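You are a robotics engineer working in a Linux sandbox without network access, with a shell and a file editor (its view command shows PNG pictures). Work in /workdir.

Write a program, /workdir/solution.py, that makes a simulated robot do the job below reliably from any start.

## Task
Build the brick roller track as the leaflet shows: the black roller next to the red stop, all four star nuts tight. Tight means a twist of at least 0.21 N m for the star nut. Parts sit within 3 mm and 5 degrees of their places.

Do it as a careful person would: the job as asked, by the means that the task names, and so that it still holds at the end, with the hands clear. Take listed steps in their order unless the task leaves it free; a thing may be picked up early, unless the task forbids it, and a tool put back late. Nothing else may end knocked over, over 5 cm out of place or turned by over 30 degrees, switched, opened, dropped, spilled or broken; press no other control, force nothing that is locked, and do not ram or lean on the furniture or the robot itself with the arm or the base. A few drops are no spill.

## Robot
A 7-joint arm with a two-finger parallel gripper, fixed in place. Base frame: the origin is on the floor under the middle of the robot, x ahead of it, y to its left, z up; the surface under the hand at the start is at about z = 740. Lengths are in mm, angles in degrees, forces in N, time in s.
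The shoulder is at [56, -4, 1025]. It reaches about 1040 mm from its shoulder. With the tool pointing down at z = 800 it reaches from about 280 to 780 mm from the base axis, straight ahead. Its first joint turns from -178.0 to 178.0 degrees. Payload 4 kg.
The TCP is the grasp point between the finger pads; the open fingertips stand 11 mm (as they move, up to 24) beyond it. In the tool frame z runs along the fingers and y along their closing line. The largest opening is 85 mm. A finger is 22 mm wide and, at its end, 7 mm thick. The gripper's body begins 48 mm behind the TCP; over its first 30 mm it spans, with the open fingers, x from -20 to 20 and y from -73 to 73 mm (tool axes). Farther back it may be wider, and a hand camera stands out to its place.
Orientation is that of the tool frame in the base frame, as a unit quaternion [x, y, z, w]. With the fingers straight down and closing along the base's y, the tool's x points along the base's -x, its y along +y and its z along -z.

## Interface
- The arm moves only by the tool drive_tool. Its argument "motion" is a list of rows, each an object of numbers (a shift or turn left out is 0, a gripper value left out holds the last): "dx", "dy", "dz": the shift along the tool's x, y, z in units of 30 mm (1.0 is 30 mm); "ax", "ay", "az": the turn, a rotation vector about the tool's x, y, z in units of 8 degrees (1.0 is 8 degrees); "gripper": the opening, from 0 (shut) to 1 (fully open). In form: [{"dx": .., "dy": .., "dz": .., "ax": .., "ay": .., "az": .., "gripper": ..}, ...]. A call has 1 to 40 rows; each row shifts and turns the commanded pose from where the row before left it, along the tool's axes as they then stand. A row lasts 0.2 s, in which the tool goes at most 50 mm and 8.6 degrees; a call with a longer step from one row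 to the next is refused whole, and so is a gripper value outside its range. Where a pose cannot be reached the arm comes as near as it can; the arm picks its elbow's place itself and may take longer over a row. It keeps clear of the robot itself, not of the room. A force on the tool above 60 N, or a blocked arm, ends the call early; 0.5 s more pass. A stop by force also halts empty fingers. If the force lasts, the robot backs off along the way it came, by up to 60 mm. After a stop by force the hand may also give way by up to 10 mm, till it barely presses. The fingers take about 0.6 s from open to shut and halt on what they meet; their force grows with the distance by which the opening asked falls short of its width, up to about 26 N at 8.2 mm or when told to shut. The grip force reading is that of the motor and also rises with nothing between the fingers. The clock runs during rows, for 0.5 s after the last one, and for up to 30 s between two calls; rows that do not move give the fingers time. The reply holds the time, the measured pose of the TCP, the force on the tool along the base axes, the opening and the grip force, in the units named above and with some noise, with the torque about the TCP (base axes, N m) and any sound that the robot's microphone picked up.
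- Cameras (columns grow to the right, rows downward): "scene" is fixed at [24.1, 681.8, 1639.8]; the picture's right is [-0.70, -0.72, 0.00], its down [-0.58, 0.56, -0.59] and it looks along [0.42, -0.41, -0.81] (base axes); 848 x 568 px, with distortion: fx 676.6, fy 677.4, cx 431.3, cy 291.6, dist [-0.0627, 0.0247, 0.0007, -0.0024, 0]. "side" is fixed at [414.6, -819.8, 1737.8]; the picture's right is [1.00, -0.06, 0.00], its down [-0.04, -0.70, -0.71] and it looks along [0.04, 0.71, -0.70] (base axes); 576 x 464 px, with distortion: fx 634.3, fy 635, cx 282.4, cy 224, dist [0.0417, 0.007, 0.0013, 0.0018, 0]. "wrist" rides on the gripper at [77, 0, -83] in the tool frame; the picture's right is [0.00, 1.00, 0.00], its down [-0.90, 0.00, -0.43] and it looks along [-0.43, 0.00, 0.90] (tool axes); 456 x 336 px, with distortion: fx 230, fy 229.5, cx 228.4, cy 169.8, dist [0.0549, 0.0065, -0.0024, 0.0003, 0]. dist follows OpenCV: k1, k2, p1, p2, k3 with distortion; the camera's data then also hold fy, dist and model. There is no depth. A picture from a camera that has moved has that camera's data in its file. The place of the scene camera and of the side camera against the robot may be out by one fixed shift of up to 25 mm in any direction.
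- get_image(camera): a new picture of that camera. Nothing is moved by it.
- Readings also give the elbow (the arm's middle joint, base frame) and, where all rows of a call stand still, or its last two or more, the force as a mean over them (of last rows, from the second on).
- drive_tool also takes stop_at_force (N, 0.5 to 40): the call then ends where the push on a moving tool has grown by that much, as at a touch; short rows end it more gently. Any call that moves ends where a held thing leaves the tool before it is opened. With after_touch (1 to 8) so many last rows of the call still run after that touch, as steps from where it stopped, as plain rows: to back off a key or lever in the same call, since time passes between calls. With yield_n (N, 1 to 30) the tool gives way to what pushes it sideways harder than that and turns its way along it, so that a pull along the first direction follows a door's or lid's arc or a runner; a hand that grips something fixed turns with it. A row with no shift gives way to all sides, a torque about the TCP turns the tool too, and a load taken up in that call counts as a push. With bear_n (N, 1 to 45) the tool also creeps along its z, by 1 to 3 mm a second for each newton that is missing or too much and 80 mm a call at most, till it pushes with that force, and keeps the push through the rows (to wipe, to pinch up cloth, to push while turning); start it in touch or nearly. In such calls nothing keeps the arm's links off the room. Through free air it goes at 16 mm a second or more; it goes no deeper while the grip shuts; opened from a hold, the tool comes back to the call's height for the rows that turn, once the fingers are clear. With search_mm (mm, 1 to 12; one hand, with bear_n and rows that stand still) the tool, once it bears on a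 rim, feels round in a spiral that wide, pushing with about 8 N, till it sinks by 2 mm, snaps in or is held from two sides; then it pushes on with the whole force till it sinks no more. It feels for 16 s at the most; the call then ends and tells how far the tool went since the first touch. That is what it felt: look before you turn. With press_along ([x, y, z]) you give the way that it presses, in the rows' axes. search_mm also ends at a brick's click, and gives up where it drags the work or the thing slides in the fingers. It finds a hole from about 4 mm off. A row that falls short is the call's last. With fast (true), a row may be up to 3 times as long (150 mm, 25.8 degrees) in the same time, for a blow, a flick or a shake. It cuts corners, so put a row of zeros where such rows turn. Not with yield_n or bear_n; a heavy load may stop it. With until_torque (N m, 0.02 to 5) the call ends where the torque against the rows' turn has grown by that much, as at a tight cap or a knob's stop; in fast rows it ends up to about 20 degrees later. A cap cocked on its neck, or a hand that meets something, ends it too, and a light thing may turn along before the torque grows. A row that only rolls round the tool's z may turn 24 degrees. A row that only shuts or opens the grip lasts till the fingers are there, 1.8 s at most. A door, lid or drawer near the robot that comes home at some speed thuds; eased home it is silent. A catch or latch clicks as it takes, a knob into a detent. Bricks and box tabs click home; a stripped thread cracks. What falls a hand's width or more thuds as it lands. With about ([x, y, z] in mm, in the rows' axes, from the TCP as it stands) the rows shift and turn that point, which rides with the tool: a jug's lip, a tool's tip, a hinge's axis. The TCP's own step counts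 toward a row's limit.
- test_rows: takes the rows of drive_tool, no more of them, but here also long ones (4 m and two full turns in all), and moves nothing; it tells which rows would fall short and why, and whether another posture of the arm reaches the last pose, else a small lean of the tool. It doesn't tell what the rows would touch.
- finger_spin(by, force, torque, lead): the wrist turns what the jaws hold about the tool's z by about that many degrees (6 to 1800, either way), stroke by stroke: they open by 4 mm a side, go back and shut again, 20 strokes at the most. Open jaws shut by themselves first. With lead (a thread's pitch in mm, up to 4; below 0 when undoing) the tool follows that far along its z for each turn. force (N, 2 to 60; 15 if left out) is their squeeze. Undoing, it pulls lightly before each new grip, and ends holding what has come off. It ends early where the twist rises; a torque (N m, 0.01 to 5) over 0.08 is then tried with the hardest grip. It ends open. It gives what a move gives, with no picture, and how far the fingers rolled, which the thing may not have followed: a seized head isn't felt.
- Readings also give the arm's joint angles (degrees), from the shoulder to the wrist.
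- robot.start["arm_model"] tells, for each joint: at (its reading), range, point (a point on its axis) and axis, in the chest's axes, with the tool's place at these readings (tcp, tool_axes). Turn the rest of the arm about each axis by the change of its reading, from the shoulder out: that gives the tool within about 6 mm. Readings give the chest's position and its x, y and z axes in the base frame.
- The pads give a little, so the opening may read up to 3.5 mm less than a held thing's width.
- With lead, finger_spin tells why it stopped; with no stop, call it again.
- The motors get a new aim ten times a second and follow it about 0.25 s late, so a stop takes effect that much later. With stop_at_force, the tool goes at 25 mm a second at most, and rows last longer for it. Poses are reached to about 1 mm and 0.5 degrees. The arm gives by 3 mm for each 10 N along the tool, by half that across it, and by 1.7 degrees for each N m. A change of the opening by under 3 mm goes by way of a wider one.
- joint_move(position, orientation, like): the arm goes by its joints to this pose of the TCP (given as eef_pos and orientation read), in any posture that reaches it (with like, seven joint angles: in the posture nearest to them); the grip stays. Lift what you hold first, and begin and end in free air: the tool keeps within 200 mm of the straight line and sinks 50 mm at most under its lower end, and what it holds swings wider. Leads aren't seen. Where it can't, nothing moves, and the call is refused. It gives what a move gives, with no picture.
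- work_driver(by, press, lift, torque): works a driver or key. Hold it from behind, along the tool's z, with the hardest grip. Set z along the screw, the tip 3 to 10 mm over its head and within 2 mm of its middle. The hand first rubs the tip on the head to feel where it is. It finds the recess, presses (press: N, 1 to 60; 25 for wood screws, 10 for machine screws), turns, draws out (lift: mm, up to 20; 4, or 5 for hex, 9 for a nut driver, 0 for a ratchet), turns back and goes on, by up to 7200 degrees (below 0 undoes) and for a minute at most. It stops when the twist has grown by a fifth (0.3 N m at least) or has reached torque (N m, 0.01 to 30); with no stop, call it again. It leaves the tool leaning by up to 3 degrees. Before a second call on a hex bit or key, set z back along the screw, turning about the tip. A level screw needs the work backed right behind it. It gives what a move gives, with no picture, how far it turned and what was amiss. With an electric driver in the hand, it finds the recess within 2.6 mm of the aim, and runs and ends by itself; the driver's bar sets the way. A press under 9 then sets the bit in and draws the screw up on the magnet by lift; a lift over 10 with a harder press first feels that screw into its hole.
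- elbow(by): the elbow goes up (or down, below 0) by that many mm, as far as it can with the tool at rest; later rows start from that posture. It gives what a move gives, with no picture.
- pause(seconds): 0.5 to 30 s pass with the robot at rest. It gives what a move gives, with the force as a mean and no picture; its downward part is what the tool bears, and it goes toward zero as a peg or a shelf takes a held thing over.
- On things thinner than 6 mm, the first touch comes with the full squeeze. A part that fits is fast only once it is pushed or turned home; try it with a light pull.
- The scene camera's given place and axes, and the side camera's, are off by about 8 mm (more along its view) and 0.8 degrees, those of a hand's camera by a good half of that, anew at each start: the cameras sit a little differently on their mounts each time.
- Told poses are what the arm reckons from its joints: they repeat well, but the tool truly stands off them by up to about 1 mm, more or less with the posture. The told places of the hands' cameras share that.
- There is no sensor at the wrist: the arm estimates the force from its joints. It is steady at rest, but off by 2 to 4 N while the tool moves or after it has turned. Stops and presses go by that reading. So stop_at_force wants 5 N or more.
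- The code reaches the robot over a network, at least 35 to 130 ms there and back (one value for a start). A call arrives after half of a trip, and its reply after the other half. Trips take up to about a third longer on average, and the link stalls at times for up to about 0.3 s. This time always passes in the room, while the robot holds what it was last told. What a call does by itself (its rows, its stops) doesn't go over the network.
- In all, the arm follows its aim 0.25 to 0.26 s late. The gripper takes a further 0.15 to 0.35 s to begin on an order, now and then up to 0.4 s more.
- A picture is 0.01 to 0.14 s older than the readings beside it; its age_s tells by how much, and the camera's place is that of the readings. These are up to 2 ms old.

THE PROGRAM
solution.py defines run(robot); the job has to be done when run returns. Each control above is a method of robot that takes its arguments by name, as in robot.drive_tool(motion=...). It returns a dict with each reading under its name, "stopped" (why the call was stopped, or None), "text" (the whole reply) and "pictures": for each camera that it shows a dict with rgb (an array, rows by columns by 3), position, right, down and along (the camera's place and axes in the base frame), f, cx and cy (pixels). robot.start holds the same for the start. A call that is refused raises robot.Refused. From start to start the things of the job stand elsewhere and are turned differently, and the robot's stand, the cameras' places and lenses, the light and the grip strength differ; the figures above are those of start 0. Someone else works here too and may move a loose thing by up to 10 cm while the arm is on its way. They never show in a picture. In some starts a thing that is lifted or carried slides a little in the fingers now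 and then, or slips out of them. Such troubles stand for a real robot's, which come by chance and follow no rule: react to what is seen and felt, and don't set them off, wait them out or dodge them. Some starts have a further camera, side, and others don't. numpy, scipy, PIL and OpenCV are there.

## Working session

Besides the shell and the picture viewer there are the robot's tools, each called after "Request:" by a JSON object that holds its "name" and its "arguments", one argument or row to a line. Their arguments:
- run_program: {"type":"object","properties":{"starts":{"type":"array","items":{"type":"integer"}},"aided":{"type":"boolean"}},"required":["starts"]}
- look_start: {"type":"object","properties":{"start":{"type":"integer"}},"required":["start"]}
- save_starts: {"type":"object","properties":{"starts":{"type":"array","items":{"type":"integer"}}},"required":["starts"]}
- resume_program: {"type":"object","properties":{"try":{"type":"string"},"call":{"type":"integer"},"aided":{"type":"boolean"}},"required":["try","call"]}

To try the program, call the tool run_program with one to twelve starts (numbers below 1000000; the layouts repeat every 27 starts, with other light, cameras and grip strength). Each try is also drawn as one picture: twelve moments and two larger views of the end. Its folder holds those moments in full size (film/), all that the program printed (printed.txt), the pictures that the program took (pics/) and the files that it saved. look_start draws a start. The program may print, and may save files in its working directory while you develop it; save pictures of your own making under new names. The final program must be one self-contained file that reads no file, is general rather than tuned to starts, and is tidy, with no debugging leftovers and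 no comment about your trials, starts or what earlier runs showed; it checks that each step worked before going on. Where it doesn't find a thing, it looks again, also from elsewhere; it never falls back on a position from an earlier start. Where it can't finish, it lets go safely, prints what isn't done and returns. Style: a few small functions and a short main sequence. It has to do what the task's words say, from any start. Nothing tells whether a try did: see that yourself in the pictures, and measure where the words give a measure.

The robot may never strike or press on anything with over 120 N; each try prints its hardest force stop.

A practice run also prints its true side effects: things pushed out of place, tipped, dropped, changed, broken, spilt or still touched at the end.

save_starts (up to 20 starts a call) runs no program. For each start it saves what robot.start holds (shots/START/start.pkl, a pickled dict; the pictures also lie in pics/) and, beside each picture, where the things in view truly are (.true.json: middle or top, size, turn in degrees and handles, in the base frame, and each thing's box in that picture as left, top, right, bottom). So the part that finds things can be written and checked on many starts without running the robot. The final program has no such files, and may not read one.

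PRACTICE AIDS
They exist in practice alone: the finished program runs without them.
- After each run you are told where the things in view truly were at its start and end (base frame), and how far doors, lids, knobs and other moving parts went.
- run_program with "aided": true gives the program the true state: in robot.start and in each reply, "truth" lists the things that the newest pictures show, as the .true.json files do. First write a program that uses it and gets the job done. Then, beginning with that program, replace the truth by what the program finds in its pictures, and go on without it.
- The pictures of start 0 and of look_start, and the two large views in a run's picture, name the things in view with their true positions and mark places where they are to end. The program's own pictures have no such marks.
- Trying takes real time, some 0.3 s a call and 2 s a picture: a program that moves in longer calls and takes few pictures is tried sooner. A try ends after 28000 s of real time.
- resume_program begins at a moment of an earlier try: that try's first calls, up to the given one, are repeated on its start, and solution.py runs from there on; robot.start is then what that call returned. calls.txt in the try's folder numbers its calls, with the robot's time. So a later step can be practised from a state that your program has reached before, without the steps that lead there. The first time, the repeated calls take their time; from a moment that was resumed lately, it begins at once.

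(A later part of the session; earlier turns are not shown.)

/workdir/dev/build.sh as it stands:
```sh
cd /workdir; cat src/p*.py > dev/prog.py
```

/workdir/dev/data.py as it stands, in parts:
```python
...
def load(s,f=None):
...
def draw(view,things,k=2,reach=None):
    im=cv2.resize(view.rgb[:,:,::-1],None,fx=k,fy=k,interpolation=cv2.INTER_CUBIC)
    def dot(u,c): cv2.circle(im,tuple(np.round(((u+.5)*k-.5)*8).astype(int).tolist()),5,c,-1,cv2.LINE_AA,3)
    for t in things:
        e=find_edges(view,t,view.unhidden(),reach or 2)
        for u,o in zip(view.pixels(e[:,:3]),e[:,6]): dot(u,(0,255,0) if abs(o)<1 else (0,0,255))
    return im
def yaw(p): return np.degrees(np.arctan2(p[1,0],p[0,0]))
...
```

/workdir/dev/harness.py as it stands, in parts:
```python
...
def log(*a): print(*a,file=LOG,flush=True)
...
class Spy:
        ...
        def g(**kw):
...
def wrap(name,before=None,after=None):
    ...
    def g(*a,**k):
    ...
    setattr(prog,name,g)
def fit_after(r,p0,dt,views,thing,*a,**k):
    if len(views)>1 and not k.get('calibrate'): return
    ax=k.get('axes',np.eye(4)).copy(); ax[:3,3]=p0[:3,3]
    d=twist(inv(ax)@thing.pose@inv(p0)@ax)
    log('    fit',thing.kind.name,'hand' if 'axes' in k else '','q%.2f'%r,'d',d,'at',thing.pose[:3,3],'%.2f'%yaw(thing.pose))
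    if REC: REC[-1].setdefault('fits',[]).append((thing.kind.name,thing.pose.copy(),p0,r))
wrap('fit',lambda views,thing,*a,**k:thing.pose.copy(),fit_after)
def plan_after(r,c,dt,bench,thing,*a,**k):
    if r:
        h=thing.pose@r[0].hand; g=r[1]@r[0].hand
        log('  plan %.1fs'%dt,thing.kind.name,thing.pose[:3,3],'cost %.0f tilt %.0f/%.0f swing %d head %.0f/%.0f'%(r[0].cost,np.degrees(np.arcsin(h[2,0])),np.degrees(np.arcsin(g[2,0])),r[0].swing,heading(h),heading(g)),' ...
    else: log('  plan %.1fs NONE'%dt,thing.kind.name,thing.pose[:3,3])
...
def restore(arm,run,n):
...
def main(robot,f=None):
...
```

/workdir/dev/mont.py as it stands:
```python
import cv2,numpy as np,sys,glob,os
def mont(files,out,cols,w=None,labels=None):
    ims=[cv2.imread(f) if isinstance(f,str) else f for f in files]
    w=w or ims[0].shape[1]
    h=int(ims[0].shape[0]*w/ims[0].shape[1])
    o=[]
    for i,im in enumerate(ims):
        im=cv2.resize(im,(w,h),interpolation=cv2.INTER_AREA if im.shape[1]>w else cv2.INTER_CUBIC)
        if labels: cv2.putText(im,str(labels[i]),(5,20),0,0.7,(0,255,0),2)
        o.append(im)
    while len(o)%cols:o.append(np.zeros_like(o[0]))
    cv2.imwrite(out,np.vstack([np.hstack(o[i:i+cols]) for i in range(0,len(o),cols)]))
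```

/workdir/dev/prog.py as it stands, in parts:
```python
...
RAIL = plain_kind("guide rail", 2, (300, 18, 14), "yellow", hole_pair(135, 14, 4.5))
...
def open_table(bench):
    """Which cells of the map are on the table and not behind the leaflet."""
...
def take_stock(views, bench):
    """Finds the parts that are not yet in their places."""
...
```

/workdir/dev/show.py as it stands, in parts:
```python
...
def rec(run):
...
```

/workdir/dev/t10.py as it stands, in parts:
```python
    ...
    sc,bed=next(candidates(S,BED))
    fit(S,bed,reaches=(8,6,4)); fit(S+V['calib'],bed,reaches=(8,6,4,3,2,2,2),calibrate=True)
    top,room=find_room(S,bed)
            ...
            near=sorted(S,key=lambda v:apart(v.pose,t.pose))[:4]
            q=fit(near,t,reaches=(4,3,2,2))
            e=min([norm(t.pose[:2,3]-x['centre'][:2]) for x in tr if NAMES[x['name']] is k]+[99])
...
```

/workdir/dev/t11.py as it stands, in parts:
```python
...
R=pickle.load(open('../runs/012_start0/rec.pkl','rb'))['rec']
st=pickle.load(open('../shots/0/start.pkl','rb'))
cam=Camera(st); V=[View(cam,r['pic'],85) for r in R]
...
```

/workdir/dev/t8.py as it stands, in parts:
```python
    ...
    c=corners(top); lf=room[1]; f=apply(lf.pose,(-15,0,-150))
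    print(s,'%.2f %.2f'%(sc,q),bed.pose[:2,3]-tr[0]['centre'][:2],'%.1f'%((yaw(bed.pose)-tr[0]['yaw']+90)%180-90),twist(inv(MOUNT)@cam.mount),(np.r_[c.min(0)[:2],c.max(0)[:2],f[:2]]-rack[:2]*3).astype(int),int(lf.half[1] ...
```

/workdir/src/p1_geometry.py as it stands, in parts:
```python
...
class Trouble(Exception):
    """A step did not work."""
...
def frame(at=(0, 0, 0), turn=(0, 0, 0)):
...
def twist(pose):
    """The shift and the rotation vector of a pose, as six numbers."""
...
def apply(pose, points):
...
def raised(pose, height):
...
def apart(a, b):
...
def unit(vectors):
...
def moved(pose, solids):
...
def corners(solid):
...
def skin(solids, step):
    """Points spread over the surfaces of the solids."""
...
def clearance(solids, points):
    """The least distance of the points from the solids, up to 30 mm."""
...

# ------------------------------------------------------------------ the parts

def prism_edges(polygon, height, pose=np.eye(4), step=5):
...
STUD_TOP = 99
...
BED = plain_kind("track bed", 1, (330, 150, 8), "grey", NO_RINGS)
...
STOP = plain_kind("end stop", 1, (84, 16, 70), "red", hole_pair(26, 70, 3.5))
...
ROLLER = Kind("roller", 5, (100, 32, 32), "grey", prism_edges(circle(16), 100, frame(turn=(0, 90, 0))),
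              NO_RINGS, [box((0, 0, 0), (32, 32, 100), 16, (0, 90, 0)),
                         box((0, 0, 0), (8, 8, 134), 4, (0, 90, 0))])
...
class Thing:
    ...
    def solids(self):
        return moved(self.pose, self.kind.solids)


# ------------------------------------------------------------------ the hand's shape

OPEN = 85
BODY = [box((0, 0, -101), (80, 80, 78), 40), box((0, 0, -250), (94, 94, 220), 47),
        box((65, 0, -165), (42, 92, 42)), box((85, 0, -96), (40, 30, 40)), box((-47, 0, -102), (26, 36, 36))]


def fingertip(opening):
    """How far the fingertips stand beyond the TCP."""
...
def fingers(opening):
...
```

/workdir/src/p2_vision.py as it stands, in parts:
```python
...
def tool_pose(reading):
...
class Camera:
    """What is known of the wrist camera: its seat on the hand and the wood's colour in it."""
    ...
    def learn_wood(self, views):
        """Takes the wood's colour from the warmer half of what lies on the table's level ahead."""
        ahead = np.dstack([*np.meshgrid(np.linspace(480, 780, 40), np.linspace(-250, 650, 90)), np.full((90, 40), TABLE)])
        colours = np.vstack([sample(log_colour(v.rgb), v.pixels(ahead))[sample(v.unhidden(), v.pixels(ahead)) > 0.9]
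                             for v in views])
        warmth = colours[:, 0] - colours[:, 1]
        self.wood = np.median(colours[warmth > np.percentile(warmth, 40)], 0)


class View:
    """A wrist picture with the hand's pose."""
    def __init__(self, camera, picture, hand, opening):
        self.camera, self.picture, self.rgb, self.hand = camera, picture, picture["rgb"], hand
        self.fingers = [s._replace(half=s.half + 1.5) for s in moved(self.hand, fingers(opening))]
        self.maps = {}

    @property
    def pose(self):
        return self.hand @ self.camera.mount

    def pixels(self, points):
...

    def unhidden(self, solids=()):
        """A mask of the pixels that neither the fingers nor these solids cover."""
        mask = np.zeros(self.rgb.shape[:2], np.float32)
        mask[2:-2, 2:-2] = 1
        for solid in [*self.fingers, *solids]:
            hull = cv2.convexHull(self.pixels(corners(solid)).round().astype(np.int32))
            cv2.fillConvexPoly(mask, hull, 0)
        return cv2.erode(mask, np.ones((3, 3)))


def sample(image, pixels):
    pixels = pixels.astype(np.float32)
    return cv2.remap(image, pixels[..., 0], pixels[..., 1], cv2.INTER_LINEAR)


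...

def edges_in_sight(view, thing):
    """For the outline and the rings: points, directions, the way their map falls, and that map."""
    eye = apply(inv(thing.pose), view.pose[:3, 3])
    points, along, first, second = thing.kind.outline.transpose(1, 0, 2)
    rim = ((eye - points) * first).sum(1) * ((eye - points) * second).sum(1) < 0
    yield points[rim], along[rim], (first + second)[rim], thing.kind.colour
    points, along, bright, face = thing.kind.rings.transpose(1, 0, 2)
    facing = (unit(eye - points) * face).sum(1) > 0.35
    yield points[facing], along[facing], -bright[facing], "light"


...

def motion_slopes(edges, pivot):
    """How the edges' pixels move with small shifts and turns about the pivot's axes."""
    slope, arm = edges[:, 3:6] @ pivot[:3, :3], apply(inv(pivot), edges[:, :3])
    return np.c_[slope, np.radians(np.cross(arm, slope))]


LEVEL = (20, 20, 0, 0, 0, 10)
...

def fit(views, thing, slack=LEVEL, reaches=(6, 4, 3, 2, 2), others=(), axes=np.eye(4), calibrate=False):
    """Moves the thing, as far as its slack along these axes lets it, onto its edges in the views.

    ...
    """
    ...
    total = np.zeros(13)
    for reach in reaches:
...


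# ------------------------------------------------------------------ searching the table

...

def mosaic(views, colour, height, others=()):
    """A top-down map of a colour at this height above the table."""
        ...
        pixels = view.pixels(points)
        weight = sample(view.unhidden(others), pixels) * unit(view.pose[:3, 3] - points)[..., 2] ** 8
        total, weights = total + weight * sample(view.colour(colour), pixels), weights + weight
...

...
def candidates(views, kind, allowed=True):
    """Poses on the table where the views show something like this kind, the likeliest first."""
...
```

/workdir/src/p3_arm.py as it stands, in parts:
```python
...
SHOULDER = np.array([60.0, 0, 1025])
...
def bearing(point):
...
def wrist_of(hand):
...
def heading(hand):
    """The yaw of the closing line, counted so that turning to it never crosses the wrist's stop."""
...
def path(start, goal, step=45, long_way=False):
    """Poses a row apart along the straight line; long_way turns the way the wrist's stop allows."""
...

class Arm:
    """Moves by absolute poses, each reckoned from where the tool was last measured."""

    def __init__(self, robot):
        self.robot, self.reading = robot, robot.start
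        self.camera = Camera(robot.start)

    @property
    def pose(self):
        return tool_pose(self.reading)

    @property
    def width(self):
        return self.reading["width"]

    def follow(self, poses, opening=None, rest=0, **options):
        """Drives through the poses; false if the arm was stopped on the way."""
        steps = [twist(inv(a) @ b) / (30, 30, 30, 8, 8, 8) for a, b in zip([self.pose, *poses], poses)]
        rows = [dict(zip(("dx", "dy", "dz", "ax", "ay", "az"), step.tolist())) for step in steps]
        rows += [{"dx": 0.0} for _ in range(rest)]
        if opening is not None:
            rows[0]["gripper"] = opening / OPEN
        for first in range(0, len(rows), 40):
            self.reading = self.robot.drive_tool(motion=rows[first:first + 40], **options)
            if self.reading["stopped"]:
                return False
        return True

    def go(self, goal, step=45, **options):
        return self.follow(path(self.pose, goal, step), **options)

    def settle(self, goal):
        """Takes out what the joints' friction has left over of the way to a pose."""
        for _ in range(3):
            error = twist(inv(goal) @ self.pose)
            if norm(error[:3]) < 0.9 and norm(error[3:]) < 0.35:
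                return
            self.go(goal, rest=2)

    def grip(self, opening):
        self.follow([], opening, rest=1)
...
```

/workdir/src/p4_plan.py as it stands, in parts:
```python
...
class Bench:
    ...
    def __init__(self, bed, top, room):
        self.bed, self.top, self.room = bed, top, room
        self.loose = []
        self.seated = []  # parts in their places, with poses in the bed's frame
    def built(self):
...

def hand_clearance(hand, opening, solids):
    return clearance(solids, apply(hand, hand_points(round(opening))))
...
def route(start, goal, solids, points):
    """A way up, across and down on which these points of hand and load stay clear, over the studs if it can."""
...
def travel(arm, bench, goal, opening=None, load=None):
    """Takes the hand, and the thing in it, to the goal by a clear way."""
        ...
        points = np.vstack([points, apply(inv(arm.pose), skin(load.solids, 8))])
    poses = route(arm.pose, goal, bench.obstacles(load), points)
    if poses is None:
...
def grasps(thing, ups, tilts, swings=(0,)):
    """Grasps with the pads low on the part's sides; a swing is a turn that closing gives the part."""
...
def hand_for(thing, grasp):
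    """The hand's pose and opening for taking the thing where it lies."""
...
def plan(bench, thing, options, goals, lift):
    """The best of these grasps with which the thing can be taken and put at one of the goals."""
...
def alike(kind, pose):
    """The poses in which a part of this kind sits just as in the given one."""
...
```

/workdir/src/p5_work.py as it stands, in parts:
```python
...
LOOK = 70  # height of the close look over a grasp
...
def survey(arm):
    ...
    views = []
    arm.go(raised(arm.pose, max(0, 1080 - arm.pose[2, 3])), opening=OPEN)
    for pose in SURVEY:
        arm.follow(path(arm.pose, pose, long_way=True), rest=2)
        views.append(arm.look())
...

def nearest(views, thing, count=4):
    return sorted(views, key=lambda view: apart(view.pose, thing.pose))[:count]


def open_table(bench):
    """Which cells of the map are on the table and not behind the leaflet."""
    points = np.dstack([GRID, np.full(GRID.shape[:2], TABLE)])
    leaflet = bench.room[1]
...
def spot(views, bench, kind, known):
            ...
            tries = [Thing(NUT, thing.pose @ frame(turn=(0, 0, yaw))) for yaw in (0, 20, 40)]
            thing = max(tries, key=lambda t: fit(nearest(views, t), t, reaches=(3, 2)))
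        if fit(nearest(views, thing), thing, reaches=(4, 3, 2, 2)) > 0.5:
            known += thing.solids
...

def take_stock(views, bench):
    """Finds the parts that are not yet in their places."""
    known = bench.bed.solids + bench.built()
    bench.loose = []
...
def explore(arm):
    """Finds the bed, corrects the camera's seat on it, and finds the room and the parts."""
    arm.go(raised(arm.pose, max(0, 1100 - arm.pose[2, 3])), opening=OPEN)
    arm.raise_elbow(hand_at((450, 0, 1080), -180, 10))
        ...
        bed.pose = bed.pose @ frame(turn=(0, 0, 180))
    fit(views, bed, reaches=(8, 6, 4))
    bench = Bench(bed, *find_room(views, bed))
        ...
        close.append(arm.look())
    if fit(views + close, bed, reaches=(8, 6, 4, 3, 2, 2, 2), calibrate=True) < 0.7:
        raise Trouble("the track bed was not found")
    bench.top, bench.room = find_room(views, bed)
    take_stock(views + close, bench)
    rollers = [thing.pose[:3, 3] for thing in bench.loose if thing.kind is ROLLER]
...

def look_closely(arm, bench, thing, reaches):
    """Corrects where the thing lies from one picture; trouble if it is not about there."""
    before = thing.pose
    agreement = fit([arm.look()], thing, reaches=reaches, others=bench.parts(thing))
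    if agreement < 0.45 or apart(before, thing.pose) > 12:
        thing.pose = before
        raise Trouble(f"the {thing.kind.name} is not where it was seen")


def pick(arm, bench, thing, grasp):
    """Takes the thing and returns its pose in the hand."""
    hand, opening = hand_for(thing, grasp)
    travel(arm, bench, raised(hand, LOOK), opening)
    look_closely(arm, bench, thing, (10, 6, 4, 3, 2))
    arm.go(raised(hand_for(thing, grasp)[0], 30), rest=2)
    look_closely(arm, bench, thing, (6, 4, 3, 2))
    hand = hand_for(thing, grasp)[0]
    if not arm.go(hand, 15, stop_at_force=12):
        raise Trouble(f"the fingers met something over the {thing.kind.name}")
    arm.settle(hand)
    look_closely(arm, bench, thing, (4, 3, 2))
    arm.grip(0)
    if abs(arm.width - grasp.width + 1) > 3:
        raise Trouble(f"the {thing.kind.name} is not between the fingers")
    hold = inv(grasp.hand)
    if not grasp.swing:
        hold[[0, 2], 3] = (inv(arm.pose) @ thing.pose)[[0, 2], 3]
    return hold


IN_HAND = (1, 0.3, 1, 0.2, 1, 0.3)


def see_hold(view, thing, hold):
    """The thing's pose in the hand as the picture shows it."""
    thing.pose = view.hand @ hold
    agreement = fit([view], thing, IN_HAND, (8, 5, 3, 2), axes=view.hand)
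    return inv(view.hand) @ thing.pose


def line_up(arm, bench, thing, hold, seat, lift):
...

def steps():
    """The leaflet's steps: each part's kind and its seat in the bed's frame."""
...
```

```bash
cd /workdir; python3 - <<'E'
p='src/p1_geometry.py'; s=open(p).read()
s=s.replace('''# ------------------------------------------------------------------ the parts
''','''def in_sight(eye, points, solids):
    """Which of the points no solid hides from the eye."""
    seen = np.ones(len(points), bool)
    points = points + 3 * unit(eye - points)
    for s in solids:
        near, far = ((p - s.pose[:3, 3]) @ s.pose[:3, :3] for p in (points, eye))
        cuts = [(side * (s.half + 1) - near) / (far - near + 1e-9) for side in (1, -1)]
        seen &= np.maximum(np.minimum(*cuts).max(1), 0) > np.minimum(np.maximum(*cuts).min(1), 1)
    return seen


# ------------------------------------------------------------------ the parts
''')
open(p,'w').write(s)

p='src/p2_vision.py'; s=open(p).read()
s=s.replace('''        self.fingers = [s._replace(half=s.half + 1.5) for s in moved(self.hand, fingers(opening))]
        self.maps = {}
''','''        self.maps = {}
        self.clear = np.pad(np.ones(np.subtract(self.rgb.shape[:2], 6), np.float32), 3)  # where no finger is
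        for solid in moved(hand, fingers(opening)):
            outline = self.pixels(corners(solid._replace(half=solid.half + 2)))
            cv2.fillConvexPoly(self.clear, cv2.convexHull(outline.round().astype(np.int32)), 0)
''')
old=s[s.index('\n    def unhidden('):s.index('\n\ndef sample(')]
s=s.replace(old,'')
s=s.replace('v.unhidden()','v.clear').replace('view.unhidden(others), pixels','view.clear, pixels').replace('def mosaic(views, colour, height, others=()):','def mosaic(views, colour, height):')
old=s[s.index('def edges_in_sight('):s.index('def motion_slopes(')]
new='''def edges_in_sight(view, thing, others):
    """Of the outline and of the rings: the points, their directions and the way their map falls, and that map."""
    eye = apply(inv(thing.pose), view.pose[:3, 3])
    others = moved(inv(thing.pose), others)
    points, along, first, second = thing.kind.outline.transpose(1, 0, 2)
    rim = ((eye - points) * first).sum(1) * ((eye - points) * second).sum(1) < 0
    yield np.stack([points, along, first + second])[:, rim & in_sight(eye, points, others)], thing.kind.colour
    points, along, bright, face = thing.kind.rings.transpose(1, 0, 2)
    facing = (unit(eye - points) * face).sum(1) > 0.35
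    yield np.stack([points, along, -bright])[:, facing & in_sight(eye, points, others)], "light"


def find_edges(view, pose, edges, colour, reach):
    """Rows of: model point, pixels per mm across the edge, offset of the edge seen, on the outline."""
    points = apply(pose, edges[0])
    pixels = view.pixels(points)
    slope = np.stack([view.pixels(points + step) - pixels for step in np.eye(3) / 10], -1) * 10
    tangent, outward = (np.einsum("nij,nj->ni", slope, v @ pose[:3, :3].T) for v in edges[1:])
    across = unit(tangent[:, ::-1] * (1, -1))
    across *= np.sign((across * outward).sum(1, keepdims=True))
    steps = np.arange(-reach - 1.5, reach + 1.6, 0.5)
    line = pixels[:, None] + steps[:, None] * across[:, None]
    profile = sum(sample(view.colour(colour), line + k * unit(tangent)[:, None]) for k in (-1, 0, 1)) / 3
    fall = np.maximum(profile[:, :-4] - profile[:, 4:], 0)
    steps = steps[2:-2]
    peak = steps[np.argmax(fall * np.exp(-0.5 * (steps / reach) ** 2), 1)]
    weight = fall ** 2 * (np.abs(steps - peak[:, None]) < 1.6)
    offset = (weight * steps).sum(1) / (weight.sum(1) + 1e-9)
    offset[(weight.max(1) < 0.15 ** 2) | (np.abs(peak) > reach)] = np.nan
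    seen = sample(view.clear, line)[:, len(steps) // 2 - 1:len(steps) // 2 + 6].min(1) > 0.9
    return np.c_[points, np.einsum("ni,nij->nj", across, slope), offset, np.full(len(points), colour != "light")][seen]


'''
s=s.replace(old,new)
old=s[s.index('def fit('):s.index('# ------------------------------------------------------------------ searching')]
new='''def fit(views, things, slack=LEVEL, reaches=(6, 4, 3, 2, 2), others=(), axes=np.eye(4), calibrate=False):
    """Moves the things as one, as far as the slack along these axes lets them, onto their edges in the views.

    With calibrate the camera's seat is corrected too. Returns the share of edges that agree.
    """
    groups = [(view, thing, *group) for view, thing in product(views, things) for group in edges_in_sight(
        view, thing, [*others, *solids_of(t for t in things if t is not thing)]) if group[0].size]
    slack = np.r_[slack, np.array([5, 5, 5, 1, 1, 1]) * calibrate, 0.5]
    total = np.zeros(13)
    for reach in reaches:
        pivot = axes.copy()
        pivot[:3, 3] = things[0].pose[:3, 3]
        rows = [np.zeros((0, 14))]
        for view, thing, edges, colour in groups:
            found = find_edges(view, thing.pose, edges, colour, reach)
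            rows.append(np.c_[motion_slopes(found, pivot), -motion_slopes(found, view.pose), found[:, [7, 6]]])
        rows = np.vstack(rows)
        hit = ~np.isnan(rows[:, 13])
        if hit.sum() < 10:
            return 0.0
        slopes, offsets, step = rows[hit, :13] * slack, rows[hit, 13], np.zeros(13)
        for tolerance in np.geomspace(reach, reach / 4, 8):
            weighted = slopes.T / (1 + ((offsets - slopes @ step) / tolerance) ** 2) ** 2
            step = np.linalg.solve(weighted @ slopes + np.eye(13), weighted @ offsets - total)
        total[:12] += step[:12]
        change = step * slack
        shift(things, pivot @ frame(change[:3], change[3:6]) @ inv(pivot))
        views[0].camera.mount = views[0].camera.mount @ frame(change[6:9], change[9:12])
    return float((np.abs(offsets - slopes @ step) < 1).sum() / len(hit))


'''
s=s.replace(old,new)
open(p,'w').write(s)

p='src/p1_geometry.py'; s=open(p).read()
s=s.replace('''        return moved(self.pose, self.kind.solids)
''','''        return moved(self.pose, self.kind.solids)


def solids_of(things):
    return [solid for thing in things for solid in thing.solids]


def shift(things, motion):
    for thing in things:
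        thing.pose = motion @ thing.pose
''')
open(p,'w').write(s)

p='src/p3_arm.py'; s=open(p).read()
old=s[s.index('class Arm:'):]
new='''class Arm:
    """Moves by poses in the base frame. The aim is the pose last commanded; a load pushes the tool off it."""

    def __init__(self, robot):
        self.robot, self.reading = robot, robot.start
        self.camera = Camera(robot.start)
        self.aim = self.pose

    @property
    def pose(self):
        return tool_pose(self.reading)

    @property
    def width(self):
        return self.reading["width"]

    def follow(self, poses, opening=None, rest=0, **options):
        """Drives through the poses; false if the arm was stopped on the way."""
        steps = [twist(inv(a) @ b) / (30, 30, 30, 8, 8, 8) for a, b in zip([self.aim, *poses], poses)]
        rows = [dict(zip(("dx", "dy", "dz", "ax", "ay", "az"), step.tolist())) for step in steps]
        rows += [{"dx": 0.0} for _ in range(rest)]
        if opening is not None:
            rows[0]["gripper"] = opening / OPEN
        for first in range(0, len(rows), 40):
            self.reading = self.robot.drive_tool(motion=rows[first:first + 40], **options)
            if self.reading["stopped"]:
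                self.aim = self.pose
                return False
        self.aim = [self.aim, *poses][-1]
        return True

    def go(self, goal, step=45, **options):
        return self.follow(path(self.aim, goal, step), **options)

    def rise(self, height, step=45, **options):
        return self.go(raised(self.aim, height), step, **options)

    def correct(self, goal, step=45):
        """Moves the aim by as much as the tool is off the goal."""
        return self.go(goal @ inv(self.pose) @ self.aim, step, rest=2)

    def grip(self, opening):
        self.follow([], opening, rest=1)

    def look(self):
        picture = self.robot.get_image(camera="wrist")["pictures"]["wrist"]
        return View(self.camera, picture, self.pose, min(self.width, OPEN))

    def raise_elbow(self, goal):
        """Goes to the goal by the joints, into the posture with the elbow up."""
        outward = bearing(wrist_of(goal))
        self.reading = self.robot.joint_move(
            position=goal[:3, 3].tolist(), orientation=Rotation.from_matrix(goal[:3, :3]).as_quat().tolist(),
            like=[float(a) for a in (outward, 15, 0, 90, 0, 70, heading(goal) + 180 - outward)])
        self.aim = self.pose
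'''
s=s.replace(old,new); open(p,'w').write(s)

p='src/p4_plan.py'; s=open(p).read()
old=s[s.index('        self.loose = []'):s.index('def hand_clearance')]
new='''        self.loose, self.seated = [], []

    @property
    def track(self):
        return [self.bed, *self.seated]

    def parts(self, without=None):
        return solids_of(thing for thing in self.track + self.loose if thing is not without)

    def obstacles(self, without=None):
        return [self.top, *self.room, *self.parts(without)]


'''
s=s.replace(old,new)
s=s.replace('poses = route(arm.pose, goal,','poses = route(arm.aim, goal,')
open(p,'w').write(s)

p='src/p5_work.py'; s=open(p).read()
s=s.replace('v.unhidden()','v.clear')
s=s.replace('arm.go(raised(arm.pose, max(0, 1080 - arm.pose[2, 3])), opening=OPEN)','arm.rise(max(0, 1080 - arm.pose[2, 3]), opening=OPEN)')
s=s.replace('arm.go(raised(arm.pose, max(0, 1100 - arm.pose[2, 3])), opening=OPEN)','arm.rise(max(0, 1100 - arm.pose[2, 3]), opening=OPEN)')
s=s.replace('path(arm.pose, pose, long_way','path(arm.aim, pose, long_way')
s=s.replace('fit(nearest(views, t), t,','fit(nearest(views, t), [t],').replace('fit(nearest(views, thing), thing,','fit(nearest(views, thing), [thing],')
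s=s.replace('known = bench.bed.solids + bench.built()','known = solids_of(bench.track)')
s=s.replace('fit(views, bed,','fit(views, [bed],').replace('fit(views + close, bed,','fit(views + close, [bed],')
old=s[s.index('def look_closely('):s.index('def steps(')]
new='''def look_closely(arm, bench, thing, reaches):
    """Corrects where the thing lies from one picture; trouble if it is not about there."""
    before = thing.pose
    agreement = fit([arm.look()], [thing], reaches=reaches, others=bench.parts(thing))
    if agreement < 0.45 or apart(before, thing.pose) > 12:
        thing.pose = before
        raise Trouble(f"the {thing.kind.name} is not where it was seen")


def pick(arm, bench, thing, grasp):
    """Takes the thing and returns its pose in the hand."""
    hand, opening = hand_for(thing, grasp)
    travel(arm, bench, raised(hand, LOOK), opening)
    look_closely(arm, bench, thing, (10, 6, 4, 3, 2))
    arm.correct(raised(hand_for(thing, grasp)[0], 30))
    look_closely(arm, bench, thing, (6, 4, 3, 2))
    if not arm.go(hand_for(thing, grasp)[0] @ inv(arm.pose) @ arm.aim, 15, rest=2, stop_at_force=12):
        raise Trouble(f"the fingers met something over the {thing.kind.name}")
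    look_closely(arm, bench, thing, (4, 3, 2))
    arm.grip(0)
    if abs(arm.width - grasp.width + 1) > 3:
        raise Trouble(f"the {thing.kind.name} is not between the fingers")
    hold = inv(grasp.hand)
    if not grasp.swing:
        hold[[0, 2], 3] = (inv(arm.pose) @ thing.pose)[[0, 2], 3]
    return hold


IN_HAND = (1, 0.3, 1, 0.2, 1, 0.3)
NUDGED = (2, 2, 0, 0, 0, 0.7)


def see_hold(view, thing, hold):
    """The thing's pose in the hand as the picture shows it."""
    thing.pose = view.hand @ hold
    agreement = fit([view], [thing], IN_HAND, (8, 5, 3, 2), axes=view.hand)
    return inv(view.hand) @ thing.pose


def line_up(arm, bench, thing, hold, seat, lift):
    """Brings the held thing over its seat, by pictures that show both it and the track."""
    ends = np.array([(1, 0, 0), (-1, 0, 0)]) * (thing.kind.size[0] / 2 - 9)
    for _ in range(2):
        view = arm.look()
        hold = see_hold(view, thing, hold)
        fit([view], bench.track, NUDGED, (5, 3, 2), solids_of(bench.loose))
        goal = raised(bench.bed.pose @ seat, lift)
        for moves in range(4):
            if norm((apply(goal, ends) - apply(arm.pose @ hold, ends)) * (1, 1, 0.3), axis=1).max() < 0.7:
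                break
            arm.correct(goal @ inv(hold))
        if not moves:
            break
    return hold


def entry_height(kind, seat):
    """How far over its seat a part is just clear of the studs, pins or slots that take it."""
    if kind is STOP:
        return 22
    if kind is ROLLER:
        return 14
    return STUD_TOP - seat[2, 3] + kind.size[2] / 2


def insert(arm, bench, thing, hold, seat):
    """Lowers the held thing onto its seat and returns its pose in the hand."""
    entry = entry_height(thing.kind, seat)
    for _ in range(5):
        hold = line_up(arm, bench, thing, hold, seat, entry + 5)
        above = arm.aim
        arm.rise(-entry - 9, 15, stop_at_force=15)
        hold = see_hold(arm.look(), thing, hold)
        if abs(twist(inv(bench.bed.pose @ seat) @ thing.pose)[2]) < 2.5:
            return hold
        arm.go(above, 15, stop_at_force=12)
    raise Trouble(f"the {thing.kind.name} does not go onto its seat")


def draw_bed_forward(arm, bench, plate):
    """Slides the bed by the plate on it away from the leaflet, as far as the rack and the parts allow."""
    around = bench.room[2:] + solids_of(thing for thing in bench.loose if thing is not plate)
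    points = skin(bench.bed.solids[:1] + plate.solids, 5)
    way = next((d for d in range(30) if clearance(around, points - (d + 1, 0, 0)) < 4), 30)
    start = arm.pose[:3, 3]
    for _ in range(3):
        left = way - (start - arm.pose[:3, 3])[0]
        if left > 1.5 and norm(arm.reading["wrist_force"]) < 30:
            arm.go(frame((-left, 0, 0)) @ arm.aim, 4, rest=2)
    shift(bench.track, frame((arm.pose[:3, 3] - start) * (1, 1, 0)))


def let_go(arm, width, lift):
    arm.go(arm.pose)
    arm.grip(width + 8)
    arm.rise(lift, rest=2)


def check_seat(arm, bench, thing, seat):
    """Looks whether the thing sits in its place, and counts it to the track."""
    view = arm.look()
    thing.pose = bench.bed.pose @ seat
    fit([view], bench.track, NUDGED, (8, 5, 3, 2), solids_of(bench.loose))
    thing.pose = bench.bed.pose @ seat
    agreement = fit([view], [thing], NUDGED, (4, 3, 2), bench.parts(thing))
    bench.loose.remove(thing)
    bench.seated.append(thing)


def mount(arm, bench, kind, seat, black=False):
    things = [t for t in bench.loose if t.kind is kind and t.black == black]
    thing = min(things, key=lambda t: norm(t.pose[:3, 3] - SHOULDER))
    lift = entry_height(kind, seat) + 10
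    found = plan(bench, thing, grasps(thing, [thing.pose[2, :3]], range(0, 61, 5)), alike(kind, bench.bed.pose @ seat), lift)
    if not found:
        raise Trouble("no grasp")
    grasp, goal = found
    seat = inv(bench.bed.pose) @ goal
    hold = pick(arm, bench, thing, grasp)
    arm.rise(40, 15, rest=2)
    hold = see_hold(arm.look(), thing, hold)
    travel(arm, bench, raised(goal, lift) @ inv(hold), load=thing)
    hold = insert(arm, bench, thing, hold, seat)
    if not bench.seated:
        draw_bed_forward(arm, bench, thing)
    let_go(arm, grasp.width, max(lift, 60))
    check_seat(arm, bench, thing, seat)


'''
s=s.replace(old,new); open(p,'w').write(s)

p='dev/harness.py'; s=open(p).read()
old=s[s.index('def fit_after'):s.index('def plan_after')]
new='''def fit_after(r,p0,dt,views,things,*a,**k):
    if len(views)>1 and not k.get('calibrate'): return
    thing=things[0]
    ax=k.get('axes',np.eye(4)).copy(); ax[:3,3]=p0[:3,3]
    d=twist(inv(ax)@thing.pose@inv(p0)@ax)
    names={'side plate':'slotted side plate','roller':'steel roller'}
    tr=[t for t in S.get('truth',[]) if t['name'] in(names.get(thing.kind.name,thing.kind.name),'brake roller' if thing.kind is ROLLER else '')]
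    e=min([thing.pose[:3,3]-t['centre']+(0,0,47*(thing.kind is BED)) for t in tr],key=norm,default=np.zeros(0))
    log('    fit',thing.kind.name.split()[-1],'hand' if 'axes' in k else '','q%.2f'%r,'d',d.round(1),'at',thing.pose[:3,3].round(1),'%.1f'%yaw(thing.pose),'err',e.round(1))
    if REC: REC[-1].setdefault('fits',[]).extend((t.kind.name,t.pose.copy(),p0,r) for t in things)
wrap('fit',lambda views,things,*a,**k:things[0].pose.copy(),fit_after)
'''
s=s.replace(old,new); open(p,'w').write(s)
p='dev/data.py'; s=open(p).read()
s=s.replace('''        e=find_edges(view,t,view.unhidden(),reach or 2)
        for u,o in zip(view.pixels(e[:,:3]),e[:,6]): dot(u,(0,255,0) if abs(o)<1 else (0,0,255))''','''      for g,c in edges_in_sight(view,t,solids_of(x for x in things if apart(x.pose,t.pose)>5)):
        if not g.size: continue
        e=find_edges(view,t.pose,g,c,reach or 2)
        for u,o in zip(view.pixels(e[:,:3]),e[:,6]): dot(u,(0,255,0) if abs(o)<1 else (0,0,255))''')
open(p,'w').write(s)
E
sh dev/build.sh; cat > dev/wrapper.py <<'E'
import sys; sys.path.insert(0,'/workdir/dev')
import harness
def run(robot): harness.main(robot)
E
cp dev/wrapper.py solution.py
cat > dev/lg.sh <<'E'
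# lg.sh RUN FROM TO : compact log between two call numbers
awk -v a=$2 -v b=${3:-99999} '/^  #/{n=substr($1,2)+0} n>=a&&n<=b' /workdir/runs/$1*/log.txt | sed -e 's/ T\[[^]]*\]//' -e 's/j\[[^]]*\]//' -e 's/  */ /g' -e 's/\[ /[/g' -e 's/,//g' -e "s/{'stop_at_force': /SF/" -e 's/: the force on the tool.*//' | cut -c1-150
E
cd dev; sed -i 's/fit(S,bed/fit(S,[bed]/; s/\],bed,/],[bed],/; s/fit(near,t,/fit(near,[t],/' t10.py; python3 t10.py 0
```

```text
0 pla 77/82(0.7) 61/82(0.7) [27/26] rai 88/95(0.1) 77/92(0.5) [31/35] sto 64/83(0.3) [] bar 96/77(1.1) 91/83(1.0) [34/32] rol 89/77(0.5) 88/85(0.4) 87/83(0.7) 76/86(0.2) 73/83(0.1) [62/39] spa 75/82(1.5) 73/80(0.2) 72/79 64/71(1.3) [] nut 88/56 79/65 76/68 74/56 []
```

Request:
{"name": "run_program", "arguments": {
  "starts": [0],
  "aided": true
}}

```text
start 0: the program ran to its end; ended at 64 s after 36 calls; force stops 0; side effects: track stop is still touched; picture: runs/016_start0/film.png
truly, at the start (base frame, mm): track bed middle [578.0, 250.0, 791.0], turned -90.0 degrees; slotted side plate middle [518.0, 489.0, 760.0], turned -1.0 degrees; keeper bar middle [545.0, 537.0, 745.0], turned -2.0 degrees; guide rail middle [519.0, 590.0, 747.0], turned 0.0 degrees; slotted side plate middle [494.0, 35.0, 760.0], turned -2.0 degrees; keeper bar middle [491.0, -34.0, 745.0], turned -3.0 degrees; guide rail middle [541.0, -90.0, 747.0], turned -3.0 degrees; steel roller middle [405.0, 251.0, 759.0], turned -90.0 degrees; steel roller middle [405.0, 199.0, 759.0], turned -90.0 degrees; steel roller middle [405.0, 147.0, 759.0], turned -90.0 degrees; steel roller middle [405.0, 354.0, 759.0], turned -90.0 degrees; brake roller middle [405.0, 303.0, 759.0], turned -90.0 degrees; end stop middle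 [438.0, 91.0, 775.0], turned -101.0 degrees; spacer middle [719.0, 633.0, 750.0], turned -98.0 degrees; spacer middle [334.0, 89.0, 750.0], turned 170.0 degrees; spacer middle [435.0, 660.0, 750.0], turned 53.0 degrees
truly, at the end (base frame, mm): track bed middle [578.0, 250.0, 791.0], turned -90.0 degrees; slotted side plate middle [518.0, 489.0, 760.0], turned -1.0 degrees; keeper bar middle [545.0, 537.0, 745.0], turned -2.0 degrees; guide rail middle [519.0, 590.0, 747.0], turned 0.0 degrees; slotted side plate middle [494.0, 35.0, 760.0], turned -2.0 degrees; keeper bar middle [491.0, -34.0, 745.0], turned -3.0 degrees; guide rail middle [541.0, -90.0, 747.0], turned -3.0 degrees; steel roller middle [405.0, 251.0, 759.0], turned -90.0 degrees; steel roller middle [405.0, 199.0, 759.0], turned -90.0 degrees; steel roller middle [405.0, 147.0, 759.0], turned -90.0 degrees; steel roller middle [405.0, 354.0, 759.0], turned -90.0 degrees; brake roller middle [405.0, 303.0, 759.0], turned -90.0 degrees; end stop middle [439.0, 91.0, 775.0], turned -100.0 degrees; spacer middle [719.0, 633.0, 750.0], turned -98.0 degrees; spacer middle [334.0, 89.0, 750.0], turned 170.0 degrees; spacer middle [435.0, 660.0, 750.0], turned 53.0 degrees
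('side plate', [0.0, -62.0]) ^^^^^^^^^^^^^^^^^^^^^^^^^^^^^^^^^^^^^^^^^^^
  File "/workdir/dev/harness.py", line 33, in g
    try: r=f(*a,**k)
           ~^^^^^^^^
  File "/workdir/dev/prog.py", line 940, in mount
    hold = pick(arm, bench, thing, grasp)
  File "/workdir/dev/harness.py", line 33, in g
    try: r=f(*a,**k)
           ~^^^^^^^^
  File "/workdir/dev/prog.py", line 839, in pick
    raise Trouble(f"the fingers met something over the {thing.kind.name}")
prog.Trouble: the fingers met something over the side plate

cpu 13
```

```bash
cd /workdir; grep -A14 "^STOCK" runs/016_start0/log.txt | cut -c1-420; cd dev; python3 show.py 016 33 35 raw
```

```text
STOCK 10.3s [('late', 517, 490, 760, -1), ('late', 493, 35, 760, 178), ('rail', 541, -90, 747, 177), (' bar', 543, 539, 745, 178), (' bar', 491, -34, 745, 178), ('ller', 403, 198, 759, 0), ('ller', 403, 251, 759, 0), ('ller', 402, 146, 759, 0), ('ller', 404, 303, 759, 0, 'B'), ('ller', 403, 354, 759, 0), ('acer', 334, 88, 750, 0), ('acer', 572, -249, 750, 1), ('acer', 435, 660, 750, 0), ('acer', 719, 634, 750, 0), ('
STEP 31 side plate [  0. -62.  24.]
  plan 0.0s side plate [493.02  35.34 760.  ] cost -62 tilt 25/25 swing 0 head -182/-90 hold [-4.1   0.   22.77]
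  #32 9 t61 [488.4, 35.1, 853.5] F[-1.0, -2.5, 0.5] T[0.65, -0.14, 0.26] w27.6 j[15, 22, 10, 132, 4, 2, -12]  
    fit plate  q0.85 d [ 0.  -0.2 -0.   0.   0.  -0.2] at [493.1  35.1 760. ] 178.2 err [-0.9  0.1  0. ]
  #34 3 t62 [487.7, 35.2, 812.2] F[-2.3, -3.9, 0.4] T[0.9, -0.43, -0.01] w27.6 j[13, 29, 8, 134, 4, -7, -13]  
    fit plate  q0.79 d [ 0.9 -0.4  0.   0.   0.   0. ] at [494.   34.7 760. ] 178.2 err [-0.  -0.3  0. ]
  #36 4 t64 [489.0, 35.6, 795.4] F[2.6, 1.5, 1.9] T[-0.16, 0.42, -0.08] w27.6 j[13, 32, 8, 134, 4, -11, -13] {'stop_at_force': 12} stopped in row 2: the force on the tool changed by as much as was asked; the commanded pose now lies on the row's line, as far along as the tool got
TROUBLE in pick the fingers met something over the side plate
TROUBLE in mount the fingers met something over the side plate
Traceback (most recent call last):
  File "/workdir/dev/harness.py", line 73, in main
    try: (f or prog.run)(spy)
         ~~~~~~~~~~~~~~~^^^^^
  File "/workdir/dev/prog.py", line 966, in run
```

View /workdir/dev/a.png

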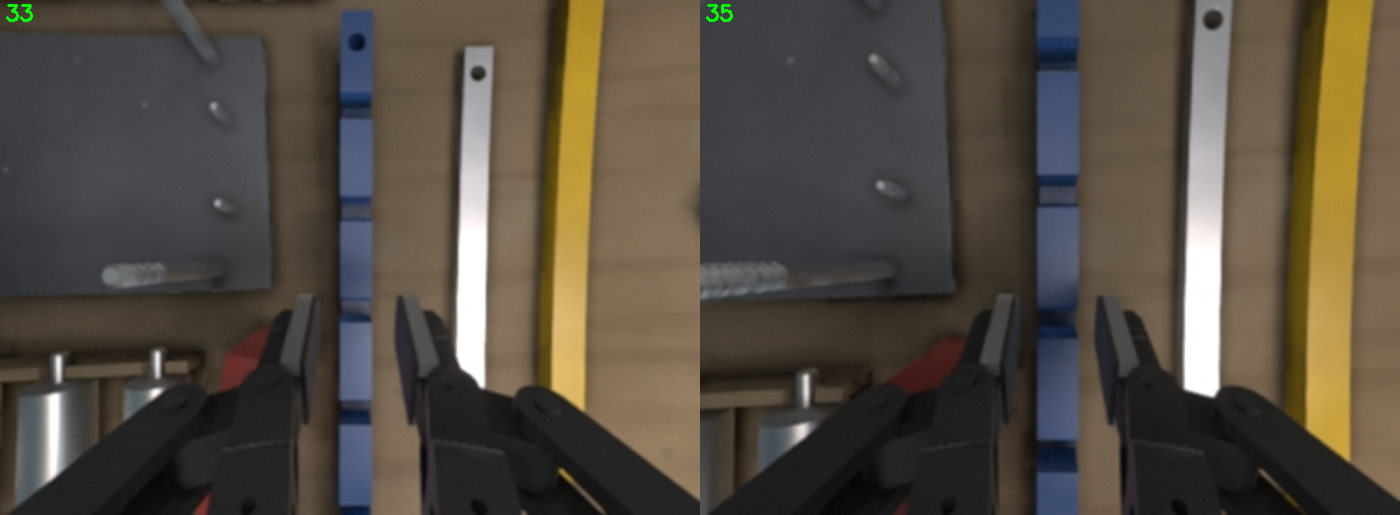

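```bash
cd /workdir/dev; grep "fit bed" ../runs/016_start0/log.txt | head -1; cat > t14.py <<'E'
from show import *
D=rec(sys.argv[1]); cam=D['camera']
V=[View(cam,r['pic'],r['hand'],85) for r in D['rec'][:14]]
st=pickle.load(open('../shots/0/start.pkl','rb')); print(twist(inv(Camera(st).mount)@cam.mount))
import itertools
for k in (STOP,ROLLER,NUT):
  for sc,t in itertools.islice(candidates(V,k),k.count+1):
    p=t.pose.copy()
    if k is ROLLER: t.pose=raised(t.pose,3)
    n=nearest(V,t); q=fit(n,[t],reaches=(4,3,2,2)); print(k.name,'%.2f %.2f'%(sc,q),p[:3,3],t.pose[:3,3],yaw(t.pose),[V.index(v) for v in n])
    if k is STOP and sc>.4: mont([draw(v,[t]) for v in n],'a.png',2,600)
E
python3 t14.py 016
```

```text
    fit bed  q0.90 d [-4.4  2.2  0.   0.   0.   0.4] at [577.6 250.5 744. ] -89.9 err [-0.4  0.5  0. ]
[-1.21  2.42  2.08 -0.09 -0.33 -0.31]
end stop 0.57 0.82 [440.  94. 775.] [437.96  90.05 775.  ] 169.65788084315446 [11, 10, 9, 13]
end stop 0.32 0.17 [468.  68. 775.] [466.66  70.83 775.  ] 75.91118927644942 [11, 10, 13, 9]
roller 0.91 0.86 [402. 198. 756.] [403.01 198.46 759.  ] 0.44115268803266394 [11, 9, 10, 12]
roller 0.91 0.90 [402. 252. 756.] [403.02 250.78 759.  ] 0.01966253705903753 [11, 9, 10, 12]
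roller 0.88 0.88 [400. 148. 756.] [402.48 146.48 759.  ] 0.3625199741910165 [11, 10, 9, 12]
roller 0.78 0.85 [402. 304. 756.] [403.63 303.09 759.  ] 0.23637672721651976 [11, 9, 10, 12]
roller 0.73 0.78 [400. 354. 756.] [402.71 354.07 759.  ] 0.34245160310285244 [11, 9, 10, 12]
roller 0.63 0.00 [590. -36. 756.] [590. -36. 759.] 0.0 [11, 13, 10, 9]
star nut 0.81 0.67 [652.  736.  747.5] [649.62 734.47 747.5 ] 5.623501718326513 [5, 4, 13, 9]
star nut 0.79 0.85 [572.  650.  747.5] [570.55 648.48 747.5 ] -1.0932647440493066 [13, 9, 5, 4]
star nut 0.77 0.56 [ 630.  -232.   747.5] [ 629.24 -231.18  747.5 ] 14.168322733707317 [8, 0, 7, 1]
star nut 0.71 0.00 [626.  -40.  747.5] [626.  -40.  747.5] 0.0 [11, 13, 10, 9]
star nut 0.70 0.55 [ 540.  -182.   747.5] [ 539.48 -182.93  747.5 ] -9.521359454399505 [0, 8, 11, 1]
```

View /workdir/dev/a.png

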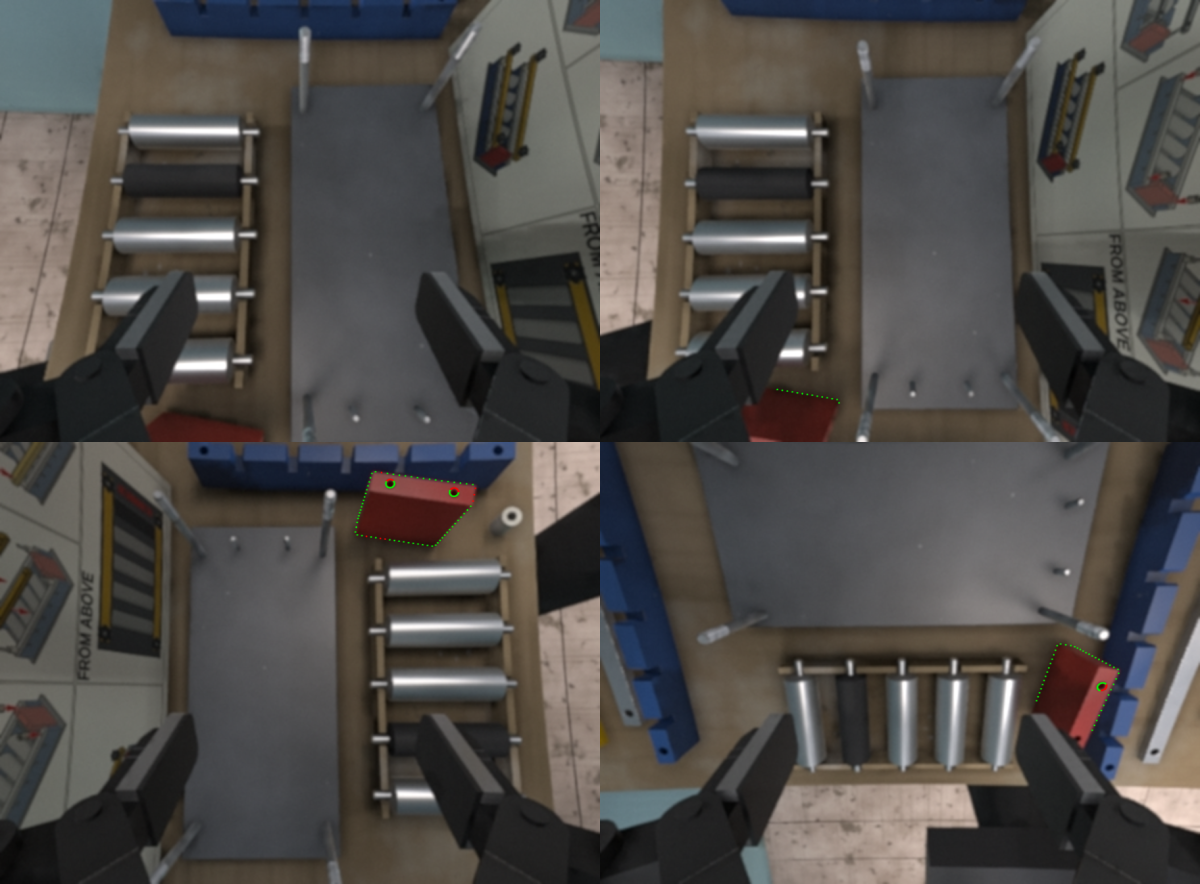

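```bash
cd /workdir/dev; cat > t14.py <<'E'
from show import *
import harness
D=rec(sys.argv[1]); cam=D['camera']
V=[View(cam,r['pic'],r['hand'],85) for r in D['rec'][:14]]
class A: pass
import glob,os
b=harness.restore(A,os.path.basename(glob.glob('../runs/'+sys.argv[1]+'*')[0]),31)
print([(t.kind.name,t.pose[:2,3].round()) for t in b.loose])
prog.take_stock(V,b)
print([(t.kind.name,t.pose[:2,3].round()) for t in b.loose])
for k in (RAIL,STOP):
  for sc,t in candidates(V,k,open_table(b)):
    p=t.pose.copy()
    n=nearest(V,t); q=fit(n,[t],reaches=(4,3,2,2)); print(k.name,'%.2f %.2f'%(sc,q),p[:3,3],t.pose[:3,3],yaw(t.pose),[V.index(v) for v in n])
E
python3 t14.py 016; rm -f log.txt
```

```text
[('side plate', array([517., 490.])), ('side plate', array([493.,  35.])), ('guide rail', array([541., -90.])), ('keeper bar', array([543., 539.])), ('keeper bar', array([491., -34.])), ('roller', array([403., 198.])), ('roller', array([403., 251.])), ('roller', array([402., 146.])), ('roller', array([404., 303.])), ('roller', array([403., 354.])), ('spacer', array([334.,  88.])), ('spacer', array([ 572., -249.])), ('spacer', array([435., 660.])), ('spacer', array([719., 634.])), ('star nut', array([650., 734.])), ('star nut', array([570., 648.])), ('star nut', array([ 629., -231.])), ('star nut', array([ 540., -183.]))]
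[('side plate', array([517., 490.])), ('side plate', array([493.,  35.])), ('guide rail', array([541., -90.])), ('end stop', array([438.,  90.])), ('keeper bar', array([544., 539.])), ('keeper bar', array([491., -34.])), ('roller', array([403., 198.])), ('roller', array([403., 251.])), ('roller', array([402., 146.])), ('roller', array([404., 303.])), ('roller', array([403., 354.])), ('spacer', array([334.,  88.])), ('spacer', array([ 572., -249.])), ('spacer', array([435., 660.])), ('spacer', array([719., 634.])), ('star nut', array([650., 734.])), ('star nut', array([570., 648.])), ('star nut', array([ 629., -231.])), ('star nut', array([ 540., -183.]))]
guide rail 0.89 0.00 [518. 590. 747.] [518. 590. 747.] 0.0 [9, 13, 10, 12]
guide rail 0.66 0.80 [542. -90. 747.] [540.78 -89.78 747.  ] 176.54075895732277 [11, 1, 0, 10]
guide rail 0.31 0.00 [706. 592. 747.] [706. 592. 747.] 1.5000000000000002 [13, 9, 10, 12]
guide rail 0.31 0.24 [330. 592. 747.] [337.38 588.82 747.  ] -179.76348084297075 [4, 3, 9, 12]
guide rail 0.27 0.17 [ 730. -100.  747.] [ 721.9  -100.27  747.  ] 176.3561747710874 [7, 11, 8, 13]
end stop 0.57 0.82 [440.  94. 775.] [437.96  90.05 775.  ] 169.65788084315446 [11, 10, 9, 13]
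end stop 0.32 0.17 [468.  68. 775.] [466.66  70.83 775.  ] 75.91118927644942 [11, 10, 13, 9]
end stop 0.25 0.27 [450.  72. 775.] [442.45  70.37 775.  ] 35.84724029775313 [11, 10, 13, 9]
end stop 0.25 0.00 [422.  80. 775.] [422.  80. 775.] 133.92857142857142 [11, 10, 9, 13]
```

```bash
cd /workdir; python3 - <<'E'
p='src/p5_work.py'; s=open(p).read()
old=s[s.index('def nearest('):s.index('def open_table')]
new='''def nearest(views, thing, count=4):
    """The views that show the thing best."""
    points = corners(thing.solids[0])[None]
    return sorted(views, key=lambda v: -sample(v.clear, v.pixels(points)).mean() / apart(v.pose, thing.pose))[:count]


'''
s=s.replace(old,new)
s=s.replace('take_stock(views + close, bench)','take_stock(views, bench)')
s=s.replace('[thing], reaches=(4, 3, 2, 2)) > 0.5','[thing], reaches=(5, 4, 3, 2, 2)) > 0.5')
s=s.replace('arm.go(hand_for(thing, grasp)[0] @ inv(arm.pose) @ arm.aim, 15, rest=2, stop_at_force=12)','arm.correct(hand_for(thing, grasp)[0], 15, stop_at_force=12)')
open(p,'w').write(s)
p='src/p3_arm.py'; s=open(p).read()
old=s[s.index('    def correct('):s.index('    def grip(')]
new='''    def correct(self, goal, step=45, **options):
        """Moves by as much as the tool is measured to be off the goal."""
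        self.aim = self.pose
        return self.go(goal, step, rest=2, **options)

'''
s=s.replace(old,new); open(p,'w').write(s)
E
sh dev/build.sh
```

```text
(no output)
```

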